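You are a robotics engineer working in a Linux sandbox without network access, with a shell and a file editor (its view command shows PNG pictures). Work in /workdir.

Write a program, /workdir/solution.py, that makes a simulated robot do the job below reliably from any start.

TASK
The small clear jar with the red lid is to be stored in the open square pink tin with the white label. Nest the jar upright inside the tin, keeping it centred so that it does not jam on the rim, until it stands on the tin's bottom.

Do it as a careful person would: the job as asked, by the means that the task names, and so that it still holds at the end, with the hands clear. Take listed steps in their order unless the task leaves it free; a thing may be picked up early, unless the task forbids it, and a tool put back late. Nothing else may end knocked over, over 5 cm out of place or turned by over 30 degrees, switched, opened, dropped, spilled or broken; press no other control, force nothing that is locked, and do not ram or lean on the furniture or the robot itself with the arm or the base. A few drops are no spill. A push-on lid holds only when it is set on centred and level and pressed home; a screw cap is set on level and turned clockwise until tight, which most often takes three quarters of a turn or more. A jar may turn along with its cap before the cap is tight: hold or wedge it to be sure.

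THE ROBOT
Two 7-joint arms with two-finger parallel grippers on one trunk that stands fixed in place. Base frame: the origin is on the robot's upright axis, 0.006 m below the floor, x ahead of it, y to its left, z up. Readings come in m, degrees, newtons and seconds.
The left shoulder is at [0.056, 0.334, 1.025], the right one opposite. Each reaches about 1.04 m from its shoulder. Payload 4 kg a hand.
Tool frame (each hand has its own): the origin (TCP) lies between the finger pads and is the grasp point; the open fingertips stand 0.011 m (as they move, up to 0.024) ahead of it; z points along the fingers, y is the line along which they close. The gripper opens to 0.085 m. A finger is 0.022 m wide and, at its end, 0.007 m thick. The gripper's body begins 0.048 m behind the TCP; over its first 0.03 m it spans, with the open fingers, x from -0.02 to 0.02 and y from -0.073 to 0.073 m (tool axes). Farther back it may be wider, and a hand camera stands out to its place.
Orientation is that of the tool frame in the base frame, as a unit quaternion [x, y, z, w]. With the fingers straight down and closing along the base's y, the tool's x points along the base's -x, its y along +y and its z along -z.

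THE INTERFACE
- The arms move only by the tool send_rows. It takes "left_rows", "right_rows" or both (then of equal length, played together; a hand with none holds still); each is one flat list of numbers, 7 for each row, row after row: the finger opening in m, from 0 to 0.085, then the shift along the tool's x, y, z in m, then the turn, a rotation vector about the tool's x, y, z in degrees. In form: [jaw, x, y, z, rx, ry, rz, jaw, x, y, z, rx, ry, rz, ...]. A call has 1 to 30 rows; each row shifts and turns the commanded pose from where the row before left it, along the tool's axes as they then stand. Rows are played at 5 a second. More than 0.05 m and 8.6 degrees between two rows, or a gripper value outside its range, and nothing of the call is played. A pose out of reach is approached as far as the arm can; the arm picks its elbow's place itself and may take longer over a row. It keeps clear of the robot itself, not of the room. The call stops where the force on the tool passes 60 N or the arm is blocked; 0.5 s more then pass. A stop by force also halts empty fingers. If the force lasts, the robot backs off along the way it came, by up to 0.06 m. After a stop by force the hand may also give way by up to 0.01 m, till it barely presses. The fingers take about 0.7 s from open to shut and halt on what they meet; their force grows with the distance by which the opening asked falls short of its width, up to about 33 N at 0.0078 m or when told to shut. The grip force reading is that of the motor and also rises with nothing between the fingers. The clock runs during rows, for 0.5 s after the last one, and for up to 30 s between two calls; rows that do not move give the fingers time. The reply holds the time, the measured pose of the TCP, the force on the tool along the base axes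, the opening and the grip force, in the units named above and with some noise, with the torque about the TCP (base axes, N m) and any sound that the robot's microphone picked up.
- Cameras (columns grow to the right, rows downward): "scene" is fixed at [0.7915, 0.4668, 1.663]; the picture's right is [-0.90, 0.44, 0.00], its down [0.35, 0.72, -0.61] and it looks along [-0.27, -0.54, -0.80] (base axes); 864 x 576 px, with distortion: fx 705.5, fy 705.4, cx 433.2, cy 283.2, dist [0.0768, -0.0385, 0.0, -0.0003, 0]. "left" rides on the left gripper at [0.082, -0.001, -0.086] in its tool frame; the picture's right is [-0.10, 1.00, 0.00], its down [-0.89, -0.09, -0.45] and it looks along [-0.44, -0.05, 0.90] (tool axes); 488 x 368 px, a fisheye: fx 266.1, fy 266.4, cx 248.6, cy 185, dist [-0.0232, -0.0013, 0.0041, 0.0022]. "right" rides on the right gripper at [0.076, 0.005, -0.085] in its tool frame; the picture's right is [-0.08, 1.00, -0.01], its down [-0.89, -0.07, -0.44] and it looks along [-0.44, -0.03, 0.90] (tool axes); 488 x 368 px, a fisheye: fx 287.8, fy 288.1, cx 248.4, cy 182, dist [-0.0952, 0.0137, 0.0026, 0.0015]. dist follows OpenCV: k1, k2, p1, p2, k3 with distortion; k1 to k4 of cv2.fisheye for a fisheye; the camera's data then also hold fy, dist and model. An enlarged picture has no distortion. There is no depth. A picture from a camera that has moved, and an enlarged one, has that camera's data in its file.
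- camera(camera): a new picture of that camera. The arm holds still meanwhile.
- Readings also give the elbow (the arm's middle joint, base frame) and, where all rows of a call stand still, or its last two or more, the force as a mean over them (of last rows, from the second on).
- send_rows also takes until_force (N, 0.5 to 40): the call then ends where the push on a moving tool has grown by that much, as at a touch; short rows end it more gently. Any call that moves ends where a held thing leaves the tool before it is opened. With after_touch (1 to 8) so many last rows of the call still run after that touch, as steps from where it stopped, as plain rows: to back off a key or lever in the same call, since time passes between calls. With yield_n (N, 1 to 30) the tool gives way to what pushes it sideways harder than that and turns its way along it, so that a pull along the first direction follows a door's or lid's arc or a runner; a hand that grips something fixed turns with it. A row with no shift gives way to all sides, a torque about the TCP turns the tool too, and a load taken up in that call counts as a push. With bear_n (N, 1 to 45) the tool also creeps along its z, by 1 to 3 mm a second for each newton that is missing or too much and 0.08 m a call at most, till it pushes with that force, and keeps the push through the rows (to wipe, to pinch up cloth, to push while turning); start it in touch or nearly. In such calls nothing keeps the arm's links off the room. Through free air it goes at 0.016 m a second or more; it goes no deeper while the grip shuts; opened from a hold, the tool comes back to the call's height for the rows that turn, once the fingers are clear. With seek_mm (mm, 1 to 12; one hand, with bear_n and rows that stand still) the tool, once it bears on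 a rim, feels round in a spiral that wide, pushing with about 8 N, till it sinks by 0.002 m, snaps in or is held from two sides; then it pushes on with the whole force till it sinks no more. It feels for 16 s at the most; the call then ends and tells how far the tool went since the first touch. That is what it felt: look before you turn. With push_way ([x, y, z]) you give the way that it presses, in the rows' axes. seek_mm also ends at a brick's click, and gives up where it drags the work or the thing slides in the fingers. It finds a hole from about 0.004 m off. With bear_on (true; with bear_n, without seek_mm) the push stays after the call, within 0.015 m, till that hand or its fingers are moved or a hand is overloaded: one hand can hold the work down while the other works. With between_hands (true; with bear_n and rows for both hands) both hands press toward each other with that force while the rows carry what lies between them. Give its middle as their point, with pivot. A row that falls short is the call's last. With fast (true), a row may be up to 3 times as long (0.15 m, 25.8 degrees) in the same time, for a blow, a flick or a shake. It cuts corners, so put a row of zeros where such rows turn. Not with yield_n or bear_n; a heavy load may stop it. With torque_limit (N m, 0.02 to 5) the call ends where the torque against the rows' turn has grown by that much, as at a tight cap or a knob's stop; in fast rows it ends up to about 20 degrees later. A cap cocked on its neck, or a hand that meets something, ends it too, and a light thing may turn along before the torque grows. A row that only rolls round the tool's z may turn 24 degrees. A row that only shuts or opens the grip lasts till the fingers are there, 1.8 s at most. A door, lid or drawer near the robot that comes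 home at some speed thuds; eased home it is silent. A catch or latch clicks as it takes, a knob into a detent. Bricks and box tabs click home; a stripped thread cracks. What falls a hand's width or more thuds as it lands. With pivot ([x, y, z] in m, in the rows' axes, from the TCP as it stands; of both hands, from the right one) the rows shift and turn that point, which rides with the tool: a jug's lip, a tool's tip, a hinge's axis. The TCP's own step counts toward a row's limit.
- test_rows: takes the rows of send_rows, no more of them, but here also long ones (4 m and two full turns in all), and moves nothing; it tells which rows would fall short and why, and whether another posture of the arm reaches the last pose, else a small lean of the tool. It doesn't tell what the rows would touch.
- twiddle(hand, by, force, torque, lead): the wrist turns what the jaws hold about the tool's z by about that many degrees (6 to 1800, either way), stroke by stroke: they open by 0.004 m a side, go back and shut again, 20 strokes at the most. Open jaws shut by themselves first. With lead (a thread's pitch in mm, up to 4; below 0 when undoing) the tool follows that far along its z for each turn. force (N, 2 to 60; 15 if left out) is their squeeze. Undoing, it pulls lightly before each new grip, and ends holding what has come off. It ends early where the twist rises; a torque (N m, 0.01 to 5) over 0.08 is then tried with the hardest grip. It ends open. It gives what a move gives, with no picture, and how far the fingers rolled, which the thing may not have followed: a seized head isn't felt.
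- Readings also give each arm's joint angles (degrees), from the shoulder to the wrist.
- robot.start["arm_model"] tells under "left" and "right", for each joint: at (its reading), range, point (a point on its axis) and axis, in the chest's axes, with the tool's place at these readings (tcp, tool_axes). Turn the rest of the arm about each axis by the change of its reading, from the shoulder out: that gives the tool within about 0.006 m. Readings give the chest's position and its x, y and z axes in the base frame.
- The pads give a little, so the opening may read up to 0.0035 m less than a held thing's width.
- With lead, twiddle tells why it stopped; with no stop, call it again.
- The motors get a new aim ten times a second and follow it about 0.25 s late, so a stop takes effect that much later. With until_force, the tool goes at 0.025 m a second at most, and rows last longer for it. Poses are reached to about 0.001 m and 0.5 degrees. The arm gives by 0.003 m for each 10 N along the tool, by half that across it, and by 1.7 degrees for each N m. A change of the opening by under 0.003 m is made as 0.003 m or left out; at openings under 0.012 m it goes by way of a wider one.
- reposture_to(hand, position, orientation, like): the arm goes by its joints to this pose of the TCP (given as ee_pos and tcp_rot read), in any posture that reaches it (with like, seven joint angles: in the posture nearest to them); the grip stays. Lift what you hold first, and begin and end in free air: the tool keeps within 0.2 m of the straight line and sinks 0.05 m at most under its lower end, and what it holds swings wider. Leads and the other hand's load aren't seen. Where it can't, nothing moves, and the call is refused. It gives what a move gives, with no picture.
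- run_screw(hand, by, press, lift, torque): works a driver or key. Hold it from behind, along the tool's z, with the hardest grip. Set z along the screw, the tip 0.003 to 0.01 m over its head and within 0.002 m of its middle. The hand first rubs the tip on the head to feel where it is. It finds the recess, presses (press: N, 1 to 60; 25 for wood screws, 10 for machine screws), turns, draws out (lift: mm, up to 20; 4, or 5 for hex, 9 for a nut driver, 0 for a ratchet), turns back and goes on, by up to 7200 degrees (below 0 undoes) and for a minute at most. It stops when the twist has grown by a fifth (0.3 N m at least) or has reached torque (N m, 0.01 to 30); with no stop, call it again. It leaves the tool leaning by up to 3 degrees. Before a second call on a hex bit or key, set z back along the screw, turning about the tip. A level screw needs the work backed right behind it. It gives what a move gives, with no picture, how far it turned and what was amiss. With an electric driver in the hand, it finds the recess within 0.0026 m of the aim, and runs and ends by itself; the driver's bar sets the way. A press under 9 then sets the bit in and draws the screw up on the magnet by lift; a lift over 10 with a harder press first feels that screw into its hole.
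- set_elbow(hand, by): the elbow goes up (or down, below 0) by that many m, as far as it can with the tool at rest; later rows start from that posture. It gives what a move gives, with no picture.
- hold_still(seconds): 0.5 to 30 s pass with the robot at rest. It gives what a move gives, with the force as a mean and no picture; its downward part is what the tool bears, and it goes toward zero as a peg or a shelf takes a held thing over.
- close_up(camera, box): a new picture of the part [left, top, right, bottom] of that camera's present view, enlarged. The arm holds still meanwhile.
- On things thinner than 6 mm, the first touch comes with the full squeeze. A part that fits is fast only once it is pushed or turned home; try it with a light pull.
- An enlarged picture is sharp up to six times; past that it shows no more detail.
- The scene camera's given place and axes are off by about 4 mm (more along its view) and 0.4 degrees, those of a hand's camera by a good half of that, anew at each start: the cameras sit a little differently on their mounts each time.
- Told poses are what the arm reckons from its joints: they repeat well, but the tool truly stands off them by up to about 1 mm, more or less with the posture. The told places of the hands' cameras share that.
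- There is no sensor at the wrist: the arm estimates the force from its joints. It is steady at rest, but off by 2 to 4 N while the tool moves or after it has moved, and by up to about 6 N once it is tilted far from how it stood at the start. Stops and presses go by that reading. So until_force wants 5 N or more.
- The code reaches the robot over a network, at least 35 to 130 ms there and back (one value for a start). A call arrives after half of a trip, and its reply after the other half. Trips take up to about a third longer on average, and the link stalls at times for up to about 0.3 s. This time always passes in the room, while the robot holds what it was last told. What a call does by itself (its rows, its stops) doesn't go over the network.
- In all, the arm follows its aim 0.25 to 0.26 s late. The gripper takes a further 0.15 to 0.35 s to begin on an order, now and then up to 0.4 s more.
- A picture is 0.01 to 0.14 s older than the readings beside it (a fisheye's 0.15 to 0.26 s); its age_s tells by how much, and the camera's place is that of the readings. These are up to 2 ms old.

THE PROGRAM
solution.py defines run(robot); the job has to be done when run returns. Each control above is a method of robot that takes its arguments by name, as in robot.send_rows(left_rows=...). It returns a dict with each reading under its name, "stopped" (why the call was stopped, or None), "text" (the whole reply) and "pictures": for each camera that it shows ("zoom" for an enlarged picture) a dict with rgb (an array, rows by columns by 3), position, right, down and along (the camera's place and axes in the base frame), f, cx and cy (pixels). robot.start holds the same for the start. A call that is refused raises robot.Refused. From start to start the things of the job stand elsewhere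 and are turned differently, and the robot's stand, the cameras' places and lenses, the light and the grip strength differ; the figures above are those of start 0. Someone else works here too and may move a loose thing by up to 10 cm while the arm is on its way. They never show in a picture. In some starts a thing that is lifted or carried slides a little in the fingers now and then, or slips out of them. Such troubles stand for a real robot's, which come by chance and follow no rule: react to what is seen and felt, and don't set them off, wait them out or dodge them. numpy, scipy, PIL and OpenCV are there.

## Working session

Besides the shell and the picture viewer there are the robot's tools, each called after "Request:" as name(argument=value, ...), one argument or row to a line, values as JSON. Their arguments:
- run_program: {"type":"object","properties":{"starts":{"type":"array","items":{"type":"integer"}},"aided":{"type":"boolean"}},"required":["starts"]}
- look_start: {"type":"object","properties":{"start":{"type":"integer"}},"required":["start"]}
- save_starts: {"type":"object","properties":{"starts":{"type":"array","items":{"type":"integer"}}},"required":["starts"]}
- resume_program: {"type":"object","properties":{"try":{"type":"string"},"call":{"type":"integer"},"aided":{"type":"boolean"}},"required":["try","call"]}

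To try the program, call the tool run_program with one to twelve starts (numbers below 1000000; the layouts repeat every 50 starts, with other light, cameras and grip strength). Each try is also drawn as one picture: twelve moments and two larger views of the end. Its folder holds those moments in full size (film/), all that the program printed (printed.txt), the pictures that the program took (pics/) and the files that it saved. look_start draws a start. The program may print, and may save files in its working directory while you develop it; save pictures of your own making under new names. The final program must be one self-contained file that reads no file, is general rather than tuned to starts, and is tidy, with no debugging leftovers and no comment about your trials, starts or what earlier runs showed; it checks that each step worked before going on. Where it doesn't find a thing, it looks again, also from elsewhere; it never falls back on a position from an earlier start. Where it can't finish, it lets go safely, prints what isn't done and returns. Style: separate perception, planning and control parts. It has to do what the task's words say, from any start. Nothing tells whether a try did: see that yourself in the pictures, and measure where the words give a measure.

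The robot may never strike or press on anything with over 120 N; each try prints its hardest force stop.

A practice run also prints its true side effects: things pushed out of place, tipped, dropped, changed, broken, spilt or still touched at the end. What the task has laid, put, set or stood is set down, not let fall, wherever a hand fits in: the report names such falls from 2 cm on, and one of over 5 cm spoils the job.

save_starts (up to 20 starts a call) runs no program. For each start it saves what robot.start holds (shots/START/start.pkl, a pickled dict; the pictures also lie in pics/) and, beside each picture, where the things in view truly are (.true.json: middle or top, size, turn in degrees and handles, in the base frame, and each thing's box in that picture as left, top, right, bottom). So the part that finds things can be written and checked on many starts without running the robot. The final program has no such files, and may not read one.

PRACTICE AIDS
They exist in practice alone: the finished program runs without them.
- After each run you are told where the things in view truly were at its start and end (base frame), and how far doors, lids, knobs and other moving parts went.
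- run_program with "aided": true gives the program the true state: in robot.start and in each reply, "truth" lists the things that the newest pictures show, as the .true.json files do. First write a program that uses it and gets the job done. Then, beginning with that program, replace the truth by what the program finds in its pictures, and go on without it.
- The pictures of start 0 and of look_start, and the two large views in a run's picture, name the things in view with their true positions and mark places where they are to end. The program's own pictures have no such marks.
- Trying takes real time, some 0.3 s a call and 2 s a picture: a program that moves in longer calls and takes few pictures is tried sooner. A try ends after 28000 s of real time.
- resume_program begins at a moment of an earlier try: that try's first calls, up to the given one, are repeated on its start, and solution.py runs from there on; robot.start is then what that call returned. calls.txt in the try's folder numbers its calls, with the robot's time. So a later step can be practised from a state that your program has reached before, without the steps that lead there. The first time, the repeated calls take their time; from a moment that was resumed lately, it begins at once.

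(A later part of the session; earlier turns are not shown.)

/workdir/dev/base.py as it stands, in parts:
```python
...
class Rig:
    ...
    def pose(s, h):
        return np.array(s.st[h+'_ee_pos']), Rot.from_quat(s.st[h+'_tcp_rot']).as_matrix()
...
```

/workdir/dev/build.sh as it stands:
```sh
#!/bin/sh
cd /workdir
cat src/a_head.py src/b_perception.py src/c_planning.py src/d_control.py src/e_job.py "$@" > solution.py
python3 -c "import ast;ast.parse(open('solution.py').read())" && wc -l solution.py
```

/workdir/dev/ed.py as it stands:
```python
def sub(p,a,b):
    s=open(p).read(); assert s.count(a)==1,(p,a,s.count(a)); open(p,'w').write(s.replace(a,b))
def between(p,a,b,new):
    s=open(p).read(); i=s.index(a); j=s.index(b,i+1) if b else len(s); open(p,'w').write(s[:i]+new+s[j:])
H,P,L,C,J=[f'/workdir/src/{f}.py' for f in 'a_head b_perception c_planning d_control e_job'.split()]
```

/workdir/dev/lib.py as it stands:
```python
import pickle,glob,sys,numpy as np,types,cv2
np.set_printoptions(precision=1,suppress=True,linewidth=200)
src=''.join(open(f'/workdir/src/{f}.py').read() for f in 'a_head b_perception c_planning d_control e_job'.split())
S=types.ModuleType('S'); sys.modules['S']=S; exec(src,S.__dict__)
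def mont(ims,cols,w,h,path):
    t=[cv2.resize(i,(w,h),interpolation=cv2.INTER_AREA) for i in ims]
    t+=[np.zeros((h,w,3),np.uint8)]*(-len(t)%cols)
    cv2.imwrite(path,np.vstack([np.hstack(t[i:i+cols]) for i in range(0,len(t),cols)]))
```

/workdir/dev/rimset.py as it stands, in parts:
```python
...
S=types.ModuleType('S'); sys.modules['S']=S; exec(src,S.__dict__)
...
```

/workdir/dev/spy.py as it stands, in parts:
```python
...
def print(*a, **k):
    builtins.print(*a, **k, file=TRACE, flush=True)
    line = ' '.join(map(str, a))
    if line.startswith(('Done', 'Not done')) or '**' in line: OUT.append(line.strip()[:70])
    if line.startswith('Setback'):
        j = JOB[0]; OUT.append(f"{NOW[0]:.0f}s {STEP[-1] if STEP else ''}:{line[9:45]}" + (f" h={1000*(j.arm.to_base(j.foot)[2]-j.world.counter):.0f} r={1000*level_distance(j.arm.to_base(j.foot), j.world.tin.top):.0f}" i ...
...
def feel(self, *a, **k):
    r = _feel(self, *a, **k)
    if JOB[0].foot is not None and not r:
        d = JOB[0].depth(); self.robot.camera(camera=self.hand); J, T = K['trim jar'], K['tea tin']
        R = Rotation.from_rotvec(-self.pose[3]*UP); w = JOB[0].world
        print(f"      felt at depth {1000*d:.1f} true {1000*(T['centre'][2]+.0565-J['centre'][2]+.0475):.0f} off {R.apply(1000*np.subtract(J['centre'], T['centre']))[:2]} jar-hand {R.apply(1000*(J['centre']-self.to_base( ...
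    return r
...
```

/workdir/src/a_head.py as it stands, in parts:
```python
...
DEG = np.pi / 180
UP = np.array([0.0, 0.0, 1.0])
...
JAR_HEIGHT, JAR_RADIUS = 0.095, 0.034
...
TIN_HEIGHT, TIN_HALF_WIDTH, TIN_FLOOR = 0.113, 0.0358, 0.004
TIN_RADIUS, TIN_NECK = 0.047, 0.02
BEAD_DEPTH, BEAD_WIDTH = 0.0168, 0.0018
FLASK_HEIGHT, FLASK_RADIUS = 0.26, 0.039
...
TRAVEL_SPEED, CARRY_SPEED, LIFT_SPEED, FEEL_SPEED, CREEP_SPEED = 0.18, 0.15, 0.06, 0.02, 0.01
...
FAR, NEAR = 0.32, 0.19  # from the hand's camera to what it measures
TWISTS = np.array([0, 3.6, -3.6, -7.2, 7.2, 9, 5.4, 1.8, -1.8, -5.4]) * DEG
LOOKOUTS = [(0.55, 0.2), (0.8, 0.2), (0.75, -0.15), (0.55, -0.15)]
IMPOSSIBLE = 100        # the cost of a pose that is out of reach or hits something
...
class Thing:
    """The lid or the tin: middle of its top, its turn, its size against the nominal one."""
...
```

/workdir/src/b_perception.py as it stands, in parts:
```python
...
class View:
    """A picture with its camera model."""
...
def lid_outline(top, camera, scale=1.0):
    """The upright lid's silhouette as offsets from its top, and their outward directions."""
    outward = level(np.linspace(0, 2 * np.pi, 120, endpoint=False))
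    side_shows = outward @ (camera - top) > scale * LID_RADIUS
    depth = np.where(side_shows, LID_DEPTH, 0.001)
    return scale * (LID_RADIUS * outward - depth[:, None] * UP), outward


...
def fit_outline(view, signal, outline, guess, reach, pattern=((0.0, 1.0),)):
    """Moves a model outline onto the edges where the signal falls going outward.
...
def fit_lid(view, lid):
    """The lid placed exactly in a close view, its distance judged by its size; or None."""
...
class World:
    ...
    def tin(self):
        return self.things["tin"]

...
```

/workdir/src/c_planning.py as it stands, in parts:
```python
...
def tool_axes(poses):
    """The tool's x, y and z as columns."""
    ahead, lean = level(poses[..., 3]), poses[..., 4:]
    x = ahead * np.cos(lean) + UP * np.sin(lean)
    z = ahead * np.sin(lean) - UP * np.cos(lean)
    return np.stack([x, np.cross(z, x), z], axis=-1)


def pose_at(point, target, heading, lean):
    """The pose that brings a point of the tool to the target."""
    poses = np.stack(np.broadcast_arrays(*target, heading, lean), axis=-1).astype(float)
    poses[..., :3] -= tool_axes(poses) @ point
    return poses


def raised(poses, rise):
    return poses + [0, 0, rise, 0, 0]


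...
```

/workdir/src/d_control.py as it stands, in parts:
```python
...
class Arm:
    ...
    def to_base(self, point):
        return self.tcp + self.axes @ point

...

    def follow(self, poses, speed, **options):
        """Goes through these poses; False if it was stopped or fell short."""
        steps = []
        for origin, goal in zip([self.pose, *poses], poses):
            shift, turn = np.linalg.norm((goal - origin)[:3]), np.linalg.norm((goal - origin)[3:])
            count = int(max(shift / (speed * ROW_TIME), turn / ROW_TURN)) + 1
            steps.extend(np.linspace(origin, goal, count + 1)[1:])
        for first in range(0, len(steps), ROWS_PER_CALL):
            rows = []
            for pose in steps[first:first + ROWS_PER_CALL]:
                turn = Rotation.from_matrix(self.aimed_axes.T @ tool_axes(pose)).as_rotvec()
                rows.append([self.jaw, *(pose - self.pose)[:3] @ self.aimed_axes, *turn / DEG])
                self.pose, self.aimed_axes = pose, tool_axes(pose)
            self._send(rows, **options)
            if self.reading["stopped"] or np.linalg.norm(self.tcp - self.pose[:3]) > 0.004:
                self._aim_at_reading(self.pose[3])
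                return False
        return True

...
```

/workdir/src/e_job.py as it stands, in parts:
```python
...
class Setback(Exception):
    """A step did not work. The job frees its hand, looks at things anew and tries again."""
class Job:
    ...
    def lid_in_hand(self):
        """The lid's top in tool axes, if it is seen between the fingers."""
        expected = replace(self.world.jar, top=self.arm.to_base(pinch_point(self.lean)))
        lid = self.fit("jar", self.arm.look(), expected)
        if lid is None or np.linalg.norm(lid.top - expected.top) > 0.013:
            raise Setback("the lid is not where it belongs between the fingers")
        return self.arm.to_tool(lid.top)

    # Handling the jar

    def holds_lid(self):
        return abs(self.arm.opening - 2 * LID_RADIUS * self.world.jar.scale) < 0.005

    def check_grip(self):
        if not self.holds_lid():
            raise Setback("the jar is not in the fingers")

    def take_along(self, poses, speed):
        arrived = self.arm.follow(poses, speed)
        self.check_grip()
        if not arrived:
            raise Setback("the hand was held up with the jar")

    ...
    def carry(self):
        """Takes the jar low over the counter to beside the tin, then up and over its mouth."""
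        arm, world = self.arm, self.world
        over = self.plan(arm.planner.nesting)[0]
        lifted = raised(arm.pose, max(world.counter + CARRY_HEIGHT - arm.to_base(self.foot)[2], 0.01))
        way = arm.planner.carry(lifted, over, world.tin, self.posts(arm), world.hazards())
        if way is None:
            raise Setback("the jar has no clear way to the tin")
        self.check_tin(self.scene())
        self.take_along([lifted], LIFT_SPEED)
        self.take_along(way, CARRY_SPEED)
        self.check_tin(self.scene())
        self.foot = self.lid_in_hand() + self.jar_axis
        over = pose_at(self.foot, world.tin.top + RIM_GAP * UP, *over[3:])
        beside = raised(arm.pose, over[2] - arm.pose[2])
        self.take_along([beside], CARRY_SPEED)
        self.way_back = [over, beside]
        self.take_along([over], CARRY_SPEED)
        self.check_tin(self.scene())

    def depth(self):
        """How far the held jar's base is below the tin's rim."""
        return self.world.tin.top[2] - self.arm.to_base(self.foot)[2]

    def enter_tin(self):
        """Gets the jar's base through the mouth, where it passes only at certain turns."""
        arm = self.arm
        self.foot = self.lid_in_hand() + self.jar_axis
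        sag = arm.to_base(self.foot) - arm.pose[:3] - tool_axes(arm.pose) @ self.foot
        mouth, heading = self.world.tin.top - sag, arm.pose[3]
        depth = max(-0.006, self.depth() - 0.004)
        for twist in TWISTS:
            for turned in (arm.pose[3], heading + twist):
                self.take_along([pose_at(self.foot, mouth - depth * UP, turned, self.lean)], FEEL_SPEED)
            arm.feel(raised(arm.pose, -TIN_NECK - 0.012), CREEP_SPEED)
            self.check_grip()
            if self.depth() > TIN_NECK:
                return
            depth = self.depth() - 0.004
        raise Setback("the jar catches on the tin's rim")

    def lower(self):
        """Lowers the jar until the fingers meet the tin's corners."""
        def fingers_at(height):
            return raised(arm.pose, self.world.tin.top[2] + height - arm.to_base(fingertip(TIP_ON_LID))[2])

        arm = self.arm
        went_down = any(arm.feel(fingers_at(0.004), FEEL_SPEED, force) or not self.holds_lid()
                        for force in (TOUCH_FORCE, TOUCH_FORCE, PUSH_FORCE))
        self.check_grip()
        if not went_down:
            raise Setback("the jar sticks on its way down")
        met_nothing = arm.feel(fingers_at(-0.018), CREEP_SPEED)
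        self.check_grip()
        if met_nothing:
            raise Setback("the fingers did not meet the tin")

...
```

Request:
run_program(
  starts=[19,28,26,25,21,69,53,55,56,68,78,71],
  aided=true,
)

```text
start 19: the program ran to its end; ended at 69 s after 60 calls; force stops 0; side effects: none; picture: runs/020_start19/film.png
truly, at the start (base frame, m): trim jar middle [0.684, 0.16, 0.841], turned -85.0 degrees; tea tin middle [0.802, -0.133, 0.85], turned 145.0 degrees
truly, at the end (base frame, m): trim jar middle [0.8, -0.132, 0.845], turned -112.0 degrees; tea tin middle [0.8, -0.132, 0.85], turned 150.0 degrees; sponge middle [0.733, 0.044, 0.81]; lid middle [0.9, -0.276, 0.803], turned -36.0 degrees; flask cup middle [0.873, 0.12, 1.026], turned -26.0 degrees; vacuum flask middle [0.873, 0.12, 0.92], turned -26.0 degrees; teaspoon middle [0.748, -0.399, 0.801], turned -31.0 degrees; enamel mug middle [1.137, -0.193, 0.834], turned 67.0 degrees; enamel mug middle [1.15, -0.062, 0.834], turned 34.0 degrees
truly, parts that move: kettle lid turns from 0 (shut) to 82 (open) degrees: -0 at the start, -0 to -0 on the way, -0 at the end
Done: the jar stands upright on the tin's bottom.

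start 28: the program ran to its end; ended at 86 s after 72 calls; force stops 0; side effects: none; picture: runs/020_start28/film.png
truly, at the start (base frame, m): trim jar middle [0.831, 0.16, 0.838], turned 175.0 degrees; tea tin middle [0.655, -0.222, 0.847], turned -66.0 degrees
truly, at the end (base frame, m): trim jar middle [0.654, -0.221, 0.842], turned 158.0 degrees; tea tin middle [0.654, -0.221, 0.847], turned -67.0 degrees; sponge middle [0.791, 0.01, 0.807]; teaspoon middle [0.805, -0.356, 0.797], turned 7.0 degrees; lid middle [0.92, -0.234, 0.799], turned -1.0 degrees
truly, parts that move: kettle lid turns from 0 (shut) to 82 (open) degrees: -0 at the start, -0 to -0 on the way, -0 at the end; lunch box lid turns from 0 (shut) to 105 (open) degrees: -0 at the start, -0 to -0 on the way, -0 at the end
Done: the jar stands upright on the tin's bottom.

start 26: the program ran to its end; ended at 251 s after 232 calls; force stops 0; side effects: none; picture: runs/020_start26/film.png
truly, at the start (base frame, m): trim jar middle [0.837, 0.151, 0.844], turned 176.0 degrees; tea tin middle [0.679, -0.2, 0.853], turned -2.0 degrees
truly, at the end (base frame, m): trim jar middle [0.68, -0.201, 0.848], turned -157.0 degrees; tea tin middle [0.679, -0.201, 0.853], turned -4.0 degrees; teaspoon middle [0.803, -0.388, 0.803], turned 48.0 degrees; lid middle [0.929, -0.302, 0.805], turned -59.0 degrees; sponge middle [0.758, 0.059, 0.813]
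truly, parts that move: lunch box lid turns from 0 (shut) to 105 (open) degrees: -0 at the start, -0 to -0 on the way, -0 at the end; kettle lid turns from 0 (shut) to 82 (open) degrees: -0 at the start, -0 to -0 on the way, -0 at the end
44s carry:the jar is not in the fingers. h=45 r=384 | 95s carry:the jar is not in the fingers. h=44 r=104 | 139s carry:the hand was held up with the jar. h=47 r=107 | 175s carry:the jar is not in the fingers. h=43 r=121 | Done: the jar stands upright on the tin's bottom.

start 25: the program ran to its end; ended at 68 s after 60 calls; force stops 0; side effects: none; picture: runs/020_start25/film.png
truly, at the start (base frame, m): trim jar middle [0.487, 0.089, 0.847], turned 130.0 degrees; tea tin middle [0.549, -0.094, 0.856], turned 123.0 degrees; flask cup middle [0.652, 0.01, 1.032], turned -23.0 degrees; vacuum flask middle [0.652, 0.01, 0.926], turned -23.0 degrees; sponge middle [0.433, -0.141, 0.816]
truly, at the end (base frame, m): trim jar middle [0.548, -0.092, 0.851], turned 151.0 degrees; tea tin middle [0.548, -0.092, 0.856], turned 124.0 degrees; flask cup middle [0.652, 0.01, 1.032], turned -23.0 degrees; vacuum flask middle [0.652, 0.01, 0.926], turned -23.0 degrees; sponge middle [0.433, -0.141, 0.816]; enamel mug middle [0.808, -0.015, 0.84], turned 3.0 degrees; lid middle [0.69, -0.351, 0.809], turned 14.0 degrees; enamel mug middle [0.831, -0.152, 0.84], turned 110.0 degrees; teaspoon middle [0.586, -0.475, 0.807], turned 26.0 degrees; enamel mug middle [0.835, -0.303, 0.84], turned 109.0 degrees
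Done: the jar stands upright on the tin's bottom.

start 21: the program ran to its end; ended at 70 s after 60 calls; force stops 0; side effects: none; picture: runs/020_start21/film.png
truly, at the start (base frame, m): trim jar middle [0.362, 0.16, 0.854], turned -139.0 degrees; tea tin middle [0.49, -0.162, 0.863], turned 140.0 degrees; flask cup middle [0.518, 0.09, 1.038], turned -12.0 degrees; vacuum flask middle [0.518, 0.09, 0.933], turned -12.0 degrees; sponge middle [0.414, 0.025, 0.823]
truly, at the end (base frame, m): trim jar middle [0.488, -0.164, 0.858], turned 167.0 degrees; tea tin middle [0.488, -0.163, 0.863], turned 140.0 degrees; teaspoon middle [0.386, -0.344, 0.814], turned -8.0 degrees; sponge middle [0.414, 0.025, 0.823]; flask cup middle [0.518, 0.09, 1.038], turned -12.0 degrees; lid middle [0.57, -0.319, 0.815], turned -49.0 degrees; vacuum flask middle [0.518, 0.09, 0.933], turned -12.0 degrees; enamel mug middle [0.799, -0.061, 0.846], turned 24.0 degrees; enamel mug middle [0.793, -0.226, 0.846], turned 117.0 degrees
truly, parts that move: kettle lid turns from 0 (shut) to 82 (open) degrees: -0 at the start, -0 to -0 on the way, -0 at the end
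Done: the jar stands upright on the tin's bottom.

start 69: the program ran to its end; ended at 80 s after 68 calls; force stops 0; side effects: none; picture: runs/020_start69/film.png
truly, at the start (base frame, m): trim jar middle [0.684, 0.159, 0.841], turned -85.0 degrees; tea tin middle [0.802, -0.133, 0.85], turned 145.0 degrees
truly, at the end (base frame, m): trim jar middle [0.804, -0.133, 0.845], turned -118.0 degrees; tea tin middle [0.804, -0.133, 0.85], turned 143.0 degrees; sponge middle [0.733, 0.044, 0.81]; lid middle [0.9, -0.277, 0.803], turned -36.0 degrees; flask cup middle [0.873, 0.119, 1.026], turned -26.0 degrees; vacuum flask middle [0.873, 0.119, 0.92], turned -26.0 degrees; teaspoon middle [0.748, -0.399, 0.801], turned -31.0 degrees; enamel mug middle [1.137, -0.193, 0.834], turned 67.0 degrees; enamel mug middle [1.15, -0.062, 0.834], turned 34.0 degrees
truly, parts that move: kettle lid turns from 0 (shut) to 82 (open) degrees: -0 at the start, -0 to -0 on the way, -0 at the end
Done: the jar stands upright on the tin's bottom.

start 53: the program ran to its end; ended at 75 s after 64 calls; force stops 0; side effects: none; picture: runs/020_start53/film.png
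truly, at the start (base frame, m): trim jar middle [0.692, 0.193, 0.85], turned -54.0 degrees; tea tin middle [0.852, 0.003, 0.859], turned -101.0 degrees; sponge middle [0.697, 0.021, 0.819]
truly, at the end (base frame, m): trim jar middle [0.85, 0.005, 0.854], turned -55.0 degrees; tea tin middle [0.85, 0.005, 0.859], turned -100.0 degrees; sponge middle [0.697, 0.021, 0.819]; lid middle [0.936, -0.221, 0.812], turned 52.0 degrees; flask cup middle [0.965, 0.213, 1.035], turned 36.0 degrees; vacuum flask middle [0.965, 0.213, 0.929], turned 36.0 degrees; enamel mug middle [1.075, 0.009, 0.843], turned 10.0 degrees; teaspoon middle [0.702, -0.329, 0.81], turned 18.0 degrees; enamel mug middle [1.061, -0.173, 0.843], turned 105.0 degrees; enamel mug middle [1.099, 0.162, 0.843], turned 9.0 degrees
Done: the jar stands upright on the tin's bottom.

start 55: the program ran to its end; ended at 86 s after 72 calls; force stops 0; side effects: none; picture: runs/020_start55/film.png
truly, at the start (base frame, m): trim jar middle [0.4, 0.223, 0.849], turned 122.0 degrees; tea tin middle [0.438, -0.202, 0.858], turned 95.0 degrees; flask cup middle [0.506, 0.147, 1.034], turned -14.0 degrees; vacuum flask middle [0.506, 0.147, 0.928], turned -14.0 degrees; sponge middle [0.351, 0.061, 0.818]; lid middle [0.552, -0.19, 0.811], turned -55.0 degrees; teaspoon middle [0.368, -0.348, 0.809], turned -26.0 degrees
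truly, at the end (base frame, m): trim jar middle [0.438, -0.201, 0.853], turned 136.0 degrees; tea tin middle [0.438, -0.201, 0.858], turned 91.0 degrees; teaspoon middle [0.368, -0.348, 0.809], turned -26.0 degrees; lid middle [0.552, -0.19, 0.811], turned -55.0 degrees; kettle lid middle [0.679, -0.417, 1.016], turned to -0.0 degrees (shut 0.0, open 82.0); sponge middle [0.351, 0.061, 0.818]; enamel mug middle [0.702, -0.196, 0.842], turned 141.0 degrees; kettle middle [0.689, -0.443, 0.916], turned -69.0 degrees; kettle switch middle [0.607, -0.5, 0.84], turned to 0.0 degrees (shut 0.0, open 14.0); kettle base middle [0.677, -0.413, 0.813], turned -69.0 degrees; flask cup middle [0.506, 0.147, 1.034], turned -14.0 degrees; lunch box lid middle [0.447, -0.609, 0.869], turned to -0.0 degrees (shut 0.0, open 105.0); vacuum flask middle [0.506, 0.147, 0.928], turned -14.0 degrees; lunch box middle [0.449, -0.608, 0.823], turned -56.0 degrees
truly, parts that move: kettle lid turns from 0 (shut) to 82 (open) degrees: -0 at the start, -0 to -0 on the way, -0 at the end; kettle switch turns from 0 (shut) to 14 (open) degrees: 0 at the start, 0 to 0 on the way, 0 at the end; lunch box lid turns from 0 (shut) to 105 (open) degrees: -0 at the start, -0 to -0 on the way, -0 at the end
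Done: the jar stands upright on the tin's bottom.

start 56: the program ran to its end; ended at 151 s after 124 calls; force stops 0; side effects: none; picture: runs/020_start56/film.png
truly, at the start (base frame, m): trim jar middle [0.732, 0.268, 0.851], turned -97.0 degrees; tea tin middle [0.871, 0.015, 0.86], turned -163.0 degrees
truly, at the end (base frame, m): trim jar middle [0.872, 0.016, 0.855], turned -116.0 degrees; tea tin middle [0.872, 0.016, 0.86], turned -161.0 degrees; sponge middle [0.738, 0.129, 0.819]; flask cup middle [0.974, 0.253, 1.035], turned -3.0 degrees; vacuum flask middle [0.974, 0.253, 0.93], turned -3.0 degrees; lid middle [0.946, -0.15, 0.812], turned -19.0 degrees; enamel mug middle [1.066, 0.14, 0.843], turned 84.0 degrees; teaspoon middle [0.832, -0.313, 0.81], turned 66.0 degrees; enamel mug middle [1.101, 0.263, 0.843], turned -27.0 degrees; enamel mug middle [1.18, 0.031, 0.843], turned 74.0 degrees
55s carry:the hand was held up with the jar. h=44 r=108 | Done: the jar stands upright on the tin's bottom.

start 68: the program ran to its end; ended at 96 s after 78 calls; force stops 0; side effects: none; picture: runs/020_start68/film.png
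truly, at the start (base frame, m): trim jar middle [0.864, 0.249, 0.85], turned -90.0 degrees; tea tin middle [0.812, -0.096, 0.859], turned -42.0 degrees
truly, at the end (base frame, m): trim jar middle [0.815, -0.096, 0.854], turned -87.0 degrees; tea tin middle [0.815, -0.096, 0.859], turned -42.0 degrees; sponge middle [0.791, 0.07, 0.818]; teaspoon middle [0.806, -0.297, 0.809], turned -40.0 degrees; lid middle [0.998, -0.18, 0.811], turned -20.0 degrees; flask cup middle [1.0, 0.187, 1.034], turned 30.0 degrees; vacuum flask middle [1.0, 0.187, 0.929], turned 30.0 degrees; enamel mug middle [1.114, 0.013, 0.842], turned 125.0 degrees
Done: the jar stands upright on the tin's bottom.

start 78: the program ran to its end; ended at 109 s after 92 calls; force stops 0; side effects: none; picture: runs/020_start78/film.png
truly, at the start (base frame, m): trim jar middle [0.831, 0.16, 0.838], turned 175.0 degrees; tea tin middle [0.655, -0.222, 0.847], turned -66.0 degrees
truly, at the end (base frame, m): trim jar middle [0.654, -0.223, 0.842], turned 160.0 degrees; tea tin middle [0.654, -0.223, 0.847], turned -66.0 degrees; sponge middle [0.791, 0.01, 0.807]; teaspoon middle [0.805, -0.356, 0.797], turned 7.0 degrees; lid middle [0.92, -0.234, 0.799], turned -1.0 degrees
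truly, parts that move: lunch box lid turns from 0 (shut) to 105 (open) degrees: -0 at the start, -0 to -0 on the way, -0 at the end
** t=37.3 trim jar moved [-70.  67.   0.] since t=35.4 | 40s lid_in_hand:the lid is not where it belongs betw | Done: the jar stands upright on the tin's bottom.

start 71: the program ran to its end; ended at 348 s after 344 calls; force stops 0; side effects: none; picture: runs/020_start71/film.png
truly, at the start (base frame, m): trim jar middle [0.362, 0.159, 0.854], turned -139.0 degrees; tea tin middle [0.49, -0.162, 0.863], turned 140.0 degrees; flask cup middle [0.518, 0.089, 1.038], turned -12.0 degrees; vacuum flask middle [0.518, 0.089, 0.933], turned -12.0 degrees; sponge middle [0.414, 0.025, 0.823]; teaspoon middle [0.386, -0.344, 0.814], turned -8.0 degrees; lid middle [0.57, -0.319, 0.815], turned -49.0 degrees; enamel mug middle [0.799, -0.061, 0.846], turned 24.0 degrees
truly, at the end (base frame, m): trim jar middle [0.49, -0.168, 0.858], turned 99.0 degrees; tea tin middle [0.49, -0.168, 0.863], turned 144.0 degrees; flask cup middle [0.518, 0.089, 1.038], turned -12.0 degrees; sponge middle [0.414, 0.025, 0.823]; teaspoon middle [0.386, -0.344, 0.814], turned -8.0 degrees; lid middle [0.57, -0.319, 0.815], turned -49.0 degrees; vacuum flask middle [0.518, 0.089, 0.933], turned -12.0 degrees; enamel mug middle [0.799, -0.061, 0.846], turned 24.0 degrees; enamel mug middle [0.793, -0.227, 0.846], turned 117.0 degrees
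truly, parts that move: kettle lid turns from 0 (shut) to 82 (open) degrees: -0 at the start, -0 to -0 on the way, -0 at the end; lunch box lid turns from 0 (shut) to 105 (open) degrees: -0 at the start, -0 to -0 on the way, -0 at the end; kettle switch turns from 0 (shut) to 14 (open) degrees: 0 at the start, 0 to 0 on the way, 0 at the end
82s enter_tin:the jar catches on the tin's rim. h=106 r=0 | 126s carry:the jar is not in the fingers. h=45 r=104 | 151s measure:the hand was held up on its way. | 178s carry:the jar is not in the fingers. h=45 r=98 | 255s enter_tin:the jar catches on the tin's rim. h=106 r=2 | Done: the jar stands upright on the tin's bottom.
```

```bash
cd /workdir && for d in runs/020_*; do echo "== $d"; grep "felt at\|re-aim\|Setback\|enter_tin" $d/trace.txt | cut -c1-170 | sed 's/^ *felt at depth//; s/\. / /g; s/\.\]/]/g; s/  */ /g'; done
```

```text
== runs/020_start19
t=53.8 enter_tin depth 25.2 offdiag -2
 81.4 true 82 off [0 0] jar-hand [-3 -0.1] tin-est [-2.7 -0.3] tilt 0 0 relyaw 10 tinyaw 150.0 head 9.0
== runs/020_start21
t=54.9 enter_tin depth 26.0 offdiag -0
 81.1 true 80 off [0 0] jar-hand [-0.6 -0.1] tin-est [-1.5 0.1] tilt 0 0 relyaw 9 tinyaw 141.0 head 5.9
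== runs/020_start25
t=52.4 enter_tin depth 25.9 offdiag 1
 82.1 true 82 off [0 0] jar-hand [ 0.5 -0 ] tin-est [-0.3 0.3] tilt 0 0 relyaw 9 tinyaw 121.0 head -12.4
== runs/020_start26
Setback: the jar is not in the fingers.
Setback: the jar is not in the fingers.
 re-aim, tracking error [0.4 0.9 4.2] q=[ -1.4 49.8 -15.8 57.3 -5.4 51.5 39.3]
Setback: the hand was held up with the jar.
 67.2 true 113 off [110.3 -47.7] jar-hand [17 2.1] tin-est [ 0.6 -0.1] tilt 0 0 relyaw 0 tinyaw -2.0 head 43.3
Setback: the jar is not in the fingers.
 6.0 true 6 off [0 0] jar-hand [1.1 0.2] tin-est [0.6 0.3] tilt 0 0 relyaw 16 tinyaw -2.0 head 43.3
 6.0 true 6 off [0 0] jar-hand [ 0.8 -0.1] tin-est [0.6 0.3] tilt 0 0 relyaw 2 tinyaw -2.0 head 47.0
 5.9 true 5 off [ 0.8 -0.6] jar-hand [ 0.8 -0.7] tin-est [0.6 0.3] tilt 0 0 relyaw 13 tinyaw -2.0 head 39.7
t=235.6 enter_tin depth 33.9 offdiag -7
 80.6 true 80 off [0 0] jar-hand [0.9 0.6] tin-est [0.6 0.4] tilt 0 0 relyaw 9 tinyaw -2.0 head 36.0
== runs/020_start28
 4.6 true 6 off [0 0] jar-hand [-0.4 -1.2] tin-est [-0.7 -1.7] tilt 0 0 relyaw 16 tinyaw -66.0 head -20.9
 4.6 true 6 off [0 0] jar-hand [-0.5 -1.1] tin-est [-0.8 -1.7] tilt 0 0 relyaw 2 tinyaw -66.0 head -17.6
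 4.9 true 6 off [0 0] jar-hand [-0.4 -1.1] tin-est [ 0.3 -1.3] tilt 0 0 relyaw 13 tinyaw -66.0 head -24.6
t=70.5 enter_tin depth 34.2 offdiag -7
 80.0 true 86 off [0 0] jar-hand [-0.3 -1.4] tin-est [-0.9 -0.9] tilt 0 0 relyaw 10 tinyaw -66.0 head -28.3
== runs/020_start53
 4.8 true 6 off [0 0] jar-hand [ 0.8 -1.1] tin-est [ 0.9 -1.9] tilt 1 0 relyaw 6 tinyaw -102.0 head 33.4
t=59.4 enter_tin depth 32.1 offdiag 4
 80.1 true 81 off [0 0] jar-hand [ 1.6 -1.3] tin-est [ 0.6 -0.6] tilt 0 0 relyaw 9 tinyaw -102.0 head 36.3
== runs/020_start55
 5.8 true 5 off [0.8 0.6] jar-hand [ 1.8 -0.2] tin-est [ 0.4 -1.2] tilt 0 0 relyaw 17 tinyaw 95.0 head 49.7
 5.5 true 5 off [0 0] jar-hand [ 0.4 -0.4] tin-est [ 1.1 -0.6] tilt 0 0 relyaw 2 tinyaw 95.0 head 53.1
 5.9 true 5 off [0.7 0.7] jar-hand [0.7 0.3] tin-est [ 1.1 -0.4] tilt 0 0 relyaw 15 tinyaw 94.0 head 46.5
t=69.7 enter_tin depth 34.0 offdiag -8
 81.0 true 80 off [0 0] jar-hand [ 0.1 -0.2] tin-est [0.4 0.3] tilt 0 0 relyaw 9 tinyaw 95.0 head 42.0
== runs/020_start56
 re-aim, tracking error [ 0.1 0.4 -0.4] q=[ 17.9 -2.3 9 81.5 0.3 100.5 -0.4]
 re-aim, tracking error [-1.3 3.1 -2.2] q=[ 2.3 53.2 -16.4 60.1 -3 25.1 23.1]
Setback: the hand was held up with the jar.
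 112.5 true 113 off [-51.1 94 ] jar-hand [-0.4 -1.2] tin-est [-1.2 -1.1] tilt 0 0 relyaw 6 tinyaw -163.0 head -28.5
 4.4 true 6 off [0 0] jar-hand [-0.6 -0.4] tin-est [-0.2 -0.7] tilt 1 0 relyaw 0 tinyaw -163.0 head -27.5
 4.7 true 6 off [0 0] jar-hand [-0.9 -0.8] tin-est [-1.1 -1.1] tilt 0 0 relyaw 4 tinyaw -163.0 head -24.5
 4.5 true 6 off [0 0] jar-hand [-0.1 -1.5] tin-est [ 0.4 -1.5] tilt 1 0 relyaw 15 tinyaw -163.0 head -31.7
 7.0 true 9 off [0 0] jar-hand [-0.7 -0.8] tin-est [ 0.5 -1.5] tilt 1 0 relyaw 9 tinyaw -161.0 head -35.4
 4.7 true 6 off [-1.3 0.6] jar-hand [-1.1 -0.6] tin-est [ 0.1 -1.6] tilt 0 0 relyaw 5 tinyaw -161.0 head -21.4
t=134.0 enter_tin depth 33.3 offdiag 9
 85.9 true 87 off [-0.9 -0.3] jar-hand [-1.9 -0.7] tin-est [0.3 0.6] tilt 0 0 relyaw 9 tinyaw -163.0 head -19.2
== runs/020_start68
 re-aim, tracking error [-0.2 0 -0.2] q=[ 10.9 -2.3 8.3 81.5 0.2 100.6 -0.8]
 6.0 true 6 off [0 0] jar-hand [0 0.3] tin-est [0.6 0.5] tilt 0 0 relyaw 12 tinyaw -41.0 head 0.8
 5.4 true 6 off [0 0] jar-hand [0.6 0.8] tin-est [1.6 0.4] tilt 0 0 relyaw 16 tinyaw -41.0 head 5.3
t=74.5 enter_tin depth 32.9 offdiag -6
 80.9 true 81 off [1 0] jar-hand [0.6 0.8] tin-est [3.5 1.6] tilt 0 0 relyaw 9 tinyaw -41.0 head -2.0
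== runs/020_start69
 4.4 true 5 off [ 1 -0.2] jar-hand [0.5 0.3] tin-est [0.2 0.9] tilt 0 0 relyaw 12 tinyaw 145.0 head 10.0
 4.3 true 5 off [0 0] jar-hand [-0.1 0.6] tin-est [0.2 0.9] tilt 0 0 relyaw 16 tinyaw 145.0 head 14.0
t=63.6 enter_tin depth 32.0 offdiag -3
 81.5 true 82 off [ 1 -0.1] jar-hand [0.6 0.4] tin-est [1.1 0.8] tilt 0 0 relyaw 10 tinyaw 144.0 head 6.8
== runs/020_start71
 6.2 true 6 off [-1 0.1] jar-hand [3.2 0.1] tin-est [2.6 0.3] tilt 4 0 relyaw 2 tinyaw 140.0 head 6.1
 7.1 true 7 off [-1 0.2] jar-hand [3.5 0.6] tin-est [2.8 1.1] tilt 4 0 relyaw 5 tinyaw 140.0 head 9.2
 7.1 true 6 off [-2 -0.9] jar-hand [ 3.1 -0.1] tin-est [4.6 1.4] tilt 4 0 relyaw 16 tinyaw 140.0 head 2.4
 7.5 true 7 off [-2 -0] jar-hand [2.5 0.5] tin-est [3.5 0.6] tilt 4 0 relyaw 13 tinyaw 140.0 head -1.0
 3.8 true 8 off [-3.1 -0.3] jar-hand [1.2 0.1] tin-est [3.8 0.7] tilt 6 0 relyaw 4 tinyaw 142.0 head 13.0
 3.9 true 8 off [-4.1 0.1] jar-hand [0.6 0.3] tin-est [3.8 0.6] tilt 6 0 relyaw 6 tinyaw 142.0 head 14.9
 3.6 true 8 off [-4.1 -0.2] jar-hand [-0 0.2] tin-est [2.8 1 ] tilt 6 0 relyaw 2 tinyaw 142.0 head 11.4
 3.2 true 7 off [-3.1 -0.6] jar-hand [ 0.3 -0.2] tin-est [2.7 1.2] tilt 6 0 relyaw 17 tinyaw 142.0 head 7.9
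 3.8 true 8 off [-4 0.3] jar-hand [0.4 0.4] tin-est [2.6 0.4] tilt 6 0 relyaw 13 tinyaw 142.0 head 4.0
 7.6 true 12 off [-3 1] jar-hand [-0.3 0.9] tin-est [ 2.5 -0.5] tilt 5 0 relyaw 9 tinyaw 142.0 head 0.4
Setback: the jar catches on the tin's rim.
 104.2 true 111 off [-76 80.4] jar-hand [-1.8 -0.3] tin-est [1.6 0.4] tilt 4 0 relyaw 12 tinyaw 143.0 head 6.0
Setback: the jar is not in the fingers.
 re-aim, tracking error [-0.5 0.6 4.2] q=[ 29.9 9.5 -22.4 88.7 4.9 58.5 -3.7]
Setback: the hand was held up on its way.
Setback: the jar is not in the fingers.
 6.6 true 7 off [-1 0.2] jar-hand [1.1 0.4] tin-est [1.7 0.8] tilt 3 1 relyaw 1 tinyaw 143.0 head -81.3
 6.7 true 6 off [-1 0.2] jar-hand [2.3 1.1] tin-est [2.7 0.5] tilt 3 0 relyaw 4 tinyaw 143.0 head -77.4
 7.0 true 6 off [-2 0.2] jar-hand [1.3 0.8] tin-est [3.7 0.7] tilt 3 0 relyaw 15 tinyaw 143.0 head -85.2
 7.8 true 7 off [-2 -0.9] jar-hand [1.7 0.2] tin-est [4.6 0.9] tilt 3 0 relyaw 12 tinyaw 143.0 head -88.0
 11.7 true 11 off [-2.2 -0.4] jar-hand [1.4 0.4] tin-est [ 4.7 -0.2] tilt 3 0 relyaw 7 tinyaw 143.0 head -74.4
 12.6 true 12 off [-1.3 -0.6] jar-hand [1.8 0.9] tin-est [4 0.8] tilt 3 0 relyaw 10 tinyaw 143.0 head -71.8
 7.5 true 7 off [-1.2 -0.7] jar-hand [1.8 0 ] tin-est [3 1.4] tilt 3 0 relyaw 7 tinyaw 142.0 head -76.3
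 7.3 true 6 off [-2.1 -0.6] jar-hand [1.2 0.4] tin-est [3.9 1.4] tilt 3 0 relyaw 3 tinyaw 142.0 head -79.5
 7.1 true 6 off [-2 0.3] jar-hand [1.4 0.8] tin-est [3.7 0.6] tilt 3 0 relyaw 0 tinyaw 142.0 head -82.6
 7.4 true 6 off [-1 0.1] jar-hand [1.2 1.1] tin-est [ 3.6 -0.2] tilt 3 0 relyaw 13 tinyaw 143.0 head -86.8
Setback: the jar catches on the tin's rim.
 112.1 true 112 off [ -19.3 -103.3] jar-hand [-0 0.4] tin-est [ 3.5 -0.5] tilt 3 0 relyaw 0 tinyaw 143.0 head -81.6
 3.8 true 5 off [0 0] jar-hand [-0 0.2] tin-est [0.2 0.6] tilt 0 0 relyaw 1 tinyaw 143.0 head 8.6
 3.9 true 6 off [0 0] jar-hand [-0 0.1] tin-est [0.2 0.5] tilt 0 0 relyaw 5 tinyaw 143.0 head 11.9
 3.7 true 5 off [0 0] jar-hand [ 0.3 -0.2] tin-est [0.1 0.6] tilt 0 0 relyaw 16 tinyaw 143.0 head 4.9
t=332.8 enter_tin depth 32.0 offdiag -8
 78.8 true 80 off [-0 -1] jar-hand [ 0.4 -0.5] tin-est [0.1 0.6] tilt 0 0 relyaw 10 tinyaw 145.0 head 1.0
== runs/020_start78
Setback: the lid is not where it belongs between the fingers.
t=92.6 enter_tin depth 27.3 offdiag -1
 81.1 true 82 off [0 0] jar-hand [1.4 0.2] tin-est [0.8 0.5] tilt 0 0 relyaw 10 tinyaw -65.0 head -21.0
```

```bash
cd /workdir && python3 dev/rimset.py && cat > /tmp/a.py <<'EOF'
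import sys; sys.path.insert(0,'/workdir/dev')
from lib import *
Z=pickle.load(open('/workdir/dev/zooms.pkl','rb'))
def fit(view,top,hinge):
    red=view.rgb[...,0]-view.rgb[...,1]; p=np.array([*top,0.])
    for reach in(.002,.0015,.001):
        P,N=S.lid_outline(p[:3],view.position)
        def ol(q):
            R=S.Rotation.from_rotvec(q[3]*hinge); return q[:3]+R.apply(P),R.apply(N)
        p,s=S.fit_outline(view,red,ol,p,reach)
    return p,np.mean(s>0)
rows={}
for z in Z:
    if np.linalg.norm(z['jar']-z['tcp'])>0.02: continue
    v=S.View(z['pic'],z['shift']); l=S.fit_lid(v,S.Thing(z['jar']))
    if not l: continue
    p,s=fit(v,l.top,z['R'][:,1]); lean=round(np.degrees(np.arcsin(z['R'][2,0])))
    rows.setdefault((lean,z['run']),[]).append(('[%.1f]' if z['open']>.07 else '%.1f')%(p[3]/S.DEG)+(f"(T{z['tilt']})" if z['tilt'] else ''))
for k in sorted(rows): print(*k,*rows[k][:15])
EOF
python3 /tmp/a.py | cut -c1-150
```

```text
805 294
18 020_start71 [-0.8] -1.0 -1.1
24 012_start5 [-2.0] [-2.4] [-2.2] [-2.6] [-2.3]
24 015_start25 [-1.6] 1.6(T2) [-1.8] 0.2
24 016_start14 [-0.6] -5.8 -6.8
24 016_start29 [-1.0] -2.7 -3.0
24 016_start5 [-0.7] [-0.7] [-0.7] -4.3 -4.1
24 017_start2 [-0.1] -1.0 -0.6
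24 017_start8 [-1.0] -0.4 -0.5
24 019_start21 [-3.8] 0.3(T1) 0.9(T2)
24 020_start21 [-4.0] -0.3 -0.4
24 020_start25 [-1.5] -0.6 -0.6
24 020_start26 [-0.4] [-0.5] -3.1 -3.2
24 020_start55 [-0.8] -3.6 -5.1
24 020_start71 [-1.8] 2.4(T4) 2.7(T4) [-0.9] [-2.3] [-2.9] -4.1 2.3(T3)
27 017_start10 [-0.8] -2.0 -0.7
27 019_start10 [-0.6] -2.9 -1.5
27 019_start19 [-2.2] [-1.5] -2.0 0.6(T2)
27 020_start26 [-1.1]
30 017_start1 [-1.8] -2.1 -3.4
30 017_start15 [-2.2] -3.3 -2.4
30 019_start19 [-1.1] -3.2 [-2.2] -2.9 -3.3 [-2.2] -2.9 -3.1
30 019_start28 [-1.6] -2.3 -2.2(T1)
30 020_start19 [-1.1] -2.7 -2.5
30 020_start69 [-1.4] -2.9 -2.4
33 016_start4 [-0.3] -1.8 -2.3
33 019_start15 [-3.5] -5.5 -5.5
33 019_start23 [-4.2] -3.1(T1) -10.1
33 019_start27 [-1.1] -2.1(T1) -3.7(T1)
33 019_start77 [-0.6] -3.0 -2.4(T1)
36 016_start13 [-0.6] -3.6 -4.3
36 017_start11 [-0.9] -0.4 -5.1
36 019_start26 [-1.3] [-1.0] -3.7 -3.7
36 020_start26 [-1.2]
39 012_start0 [1.8] -0.3
39 012_start7 [1.0] -3.2
39 017_start7 [2.7] -2.4 -4.3
39 019_start22 [-4.1] -7.9 -6.1(T1)
39 020_start28 [-1.3] -0.7 -0.9
39 020_start78 [-1.9] -1.7 -3.6
42 015_start3 [-3.2] [-3.4] [-2.7] -2.2
42 016_start6 [-0.4] [-0.2] [-0.1] 3.7 1.0
42 017_start0 [-1.2] -0.6 -0.6
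42 017_start16 [-4.5] -2.7 -1.9
42 017_start17 [3.0] -1.0 -3.8
42 020_start26 [-1.0]
45 015_start3 [-0.4]
45 016_start3 [0.9] [-0.3] [-0.2] 3.2 2.7(T1)
45 017_start12 [0.4] 4.0 4.1
45 017_start9 [-0.2] 2.4 1.9
45 019_start17 [-0.2] 1.9 -0.2
45 019_start70 [1.1] 0.4 -0.4
45 020_start53 [0.2] 3.0 3.4
45 020_start56 [-0.3] [0.0] 0.8 2.8(T1)
51 012_start18 [-0.0] [-0.1]
51 016_start18 [-0.4] 1.0 1.6
51 020_start68 [-0.5] 1.8 2.0
54 019_start28 [0.3]
```

```bash
cd /workdir/dev && python3 - <<'EOF'
from ed import *
between(J,'    def enter_tin','    def lower','''    def enter_tin(self):
        """Gets the jar's base through the tin's neck, where it passes only upright and at certain turns.

        A jar that stops on top of the neck is twisted; one that wedges in it hangs askew and is rocked.
        """
        arm = self.arm
        self.find_foot()
        sag = arm.to_base(self.foot) - arm.pose[:3] - tool_axes(arm.pose) @ self.foot
        mouth, heading, lean = self.world.tin.top - sag, *arm.pose[3:]
        headings, leans = list(heading + TWISTS), list(lean + ROCKS)
        while True:
            clear = mouth - max(-0.006, self.depth() - 0.004) * UP
            self.take_along([pose_at(self.foot, clear, *arm.pose[3:])], FEEL_SPEED)
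            self.take_along([pose_at(self.foot, clear, heading, lean)], FEEL_SPEED)
            passed = arm.feel(raised(arm.pose, self.depth() - NECK_END), CREEP_SPEED)
            self.check_grip()
            if passed:
                return
            self.find_foot()
            if self.depth() > NECK_START + 0.0035 and leans:
                lean = leans.pop(0)
            elif headings:
                heading = headings.pop(0)
            else:
                raise Setback("the jar catches on the tin's rim")

''')
sub(J,'''        self.foot = self.lid_in_hand() + self.jar_axis
        over =''','''        self.find_foot()
        over =''')
sub(J,'''    # Handling the jar
''','''    def find_foot(self):
        """The held jar may have slid in the fingers."""
        self.foot = self.lid_in_hand() + self.jar_axis

    # Handling the jar
''')
sub(H,'TIN_RADIUS, TIN_NECK = 0.047, 0.02\n','TIN_RADIUS, NECK_START, NECK_END = 0.047, 0.006, 0.028\n')
sub(H,'TWISTS = np.array([0, 3.6, -3.6, -7.2, 7.2, 9, 5.4, 1.8, -1.8, -5.4]) * DEG\n','TWISTS = np.array([3.6, -3.6, -7.2, 7.2, 9, 5.4, 1.8, -1.8, -5.4]) * DEG\nROCKS = np.array([-3, -6, 3, 6, 0]) * DEG\n')
sub(C,'''            if self.reading["stopped"] or np.linalg.norm(self.tcp - self.pose[:3]) > 0.004:
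''','''            if self.reading["stopped"] or not self._arrives():
''')
sub(C,'''    def follow(self''','''    def _arrives(self):
        if np.linalg.norm(self.tcp - self.pose[:3]) > 0.004:
            self.reading = self.robot.hold_still(seconds=0.5)
        return np.linalg.norm(self.tcp - self.pose[:3]) <= 0.004

    def follow(self''')
Y='/workdir/dev/spy.py'
sub(Y,'head {self.pose[3]/DEG:.1f}','head {self.pose[3]/DEG:.1f} lean {self.pose[4]/DEG:.1f}')
EOF
cat > tilt.py <<'EOF'


_grasp = Job.grasp
def grasp(self):
    """test: hold the jar askew without knowing it"""
    _grasp(self)
    if not hasattr(self, 'once'):
        self.once = t = [4, -4, 3, 5.5, -2.5, 2][int(abs(self.robot.start['left_ee_pos'][1])*1e4) % 6]; OUT.append(f'tilt {t}')
        self.lean += t*DEG
        self.jar_axis = -JAR_HEIGHT*UP @ tool_axes(self.arm.pose + [0, 0, 0, 0, t*DEG])
Job.grasp = grasp
EOF
cat > felt.sh <<'EOF'
for d in /workdir/runs/$1_*; do echo "== $d"; grep "felt at\|Setback\|enter_tin" $d/trace.txt | sed 's/^ *felt at depth//; s/\. / /g; s/\.\]/]/g; s/  */ /g; s/off \[.*tin-est/tin/'; done
EOF
cd .. && dev/build.sh dev/spy.py dev/tilt.py; python3 -c "
import pickle
print([(i,[4, -4, 3, 5.5, -2.5, 2][int(abs(pickle.load(open(f'shots/{i}/start.pkl','rb'))['left_ee_pos'][1])*1e4)%6]) for i in range(30)])"
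```

```text
1262 solution.py
[(0, -4), (1, -4), (2, 3), (3, -4), (4, -4), (5, -2.5), (6, 4), (7, 4), (8, 3), (9, -2.5), (10, 5.5), (11, 2), (12, 4), (13, -2.5), (14, -4), (15, 5.5), (16, 2), (17, -2.5), (18, 4), (19, -4), (20, 5.5), (21, -2.5), (22, 5.5), (23, -4), (24, -2.5), (25, -4), (26, 5.5), (27, 2), (28, -4), (29, 2)]
```

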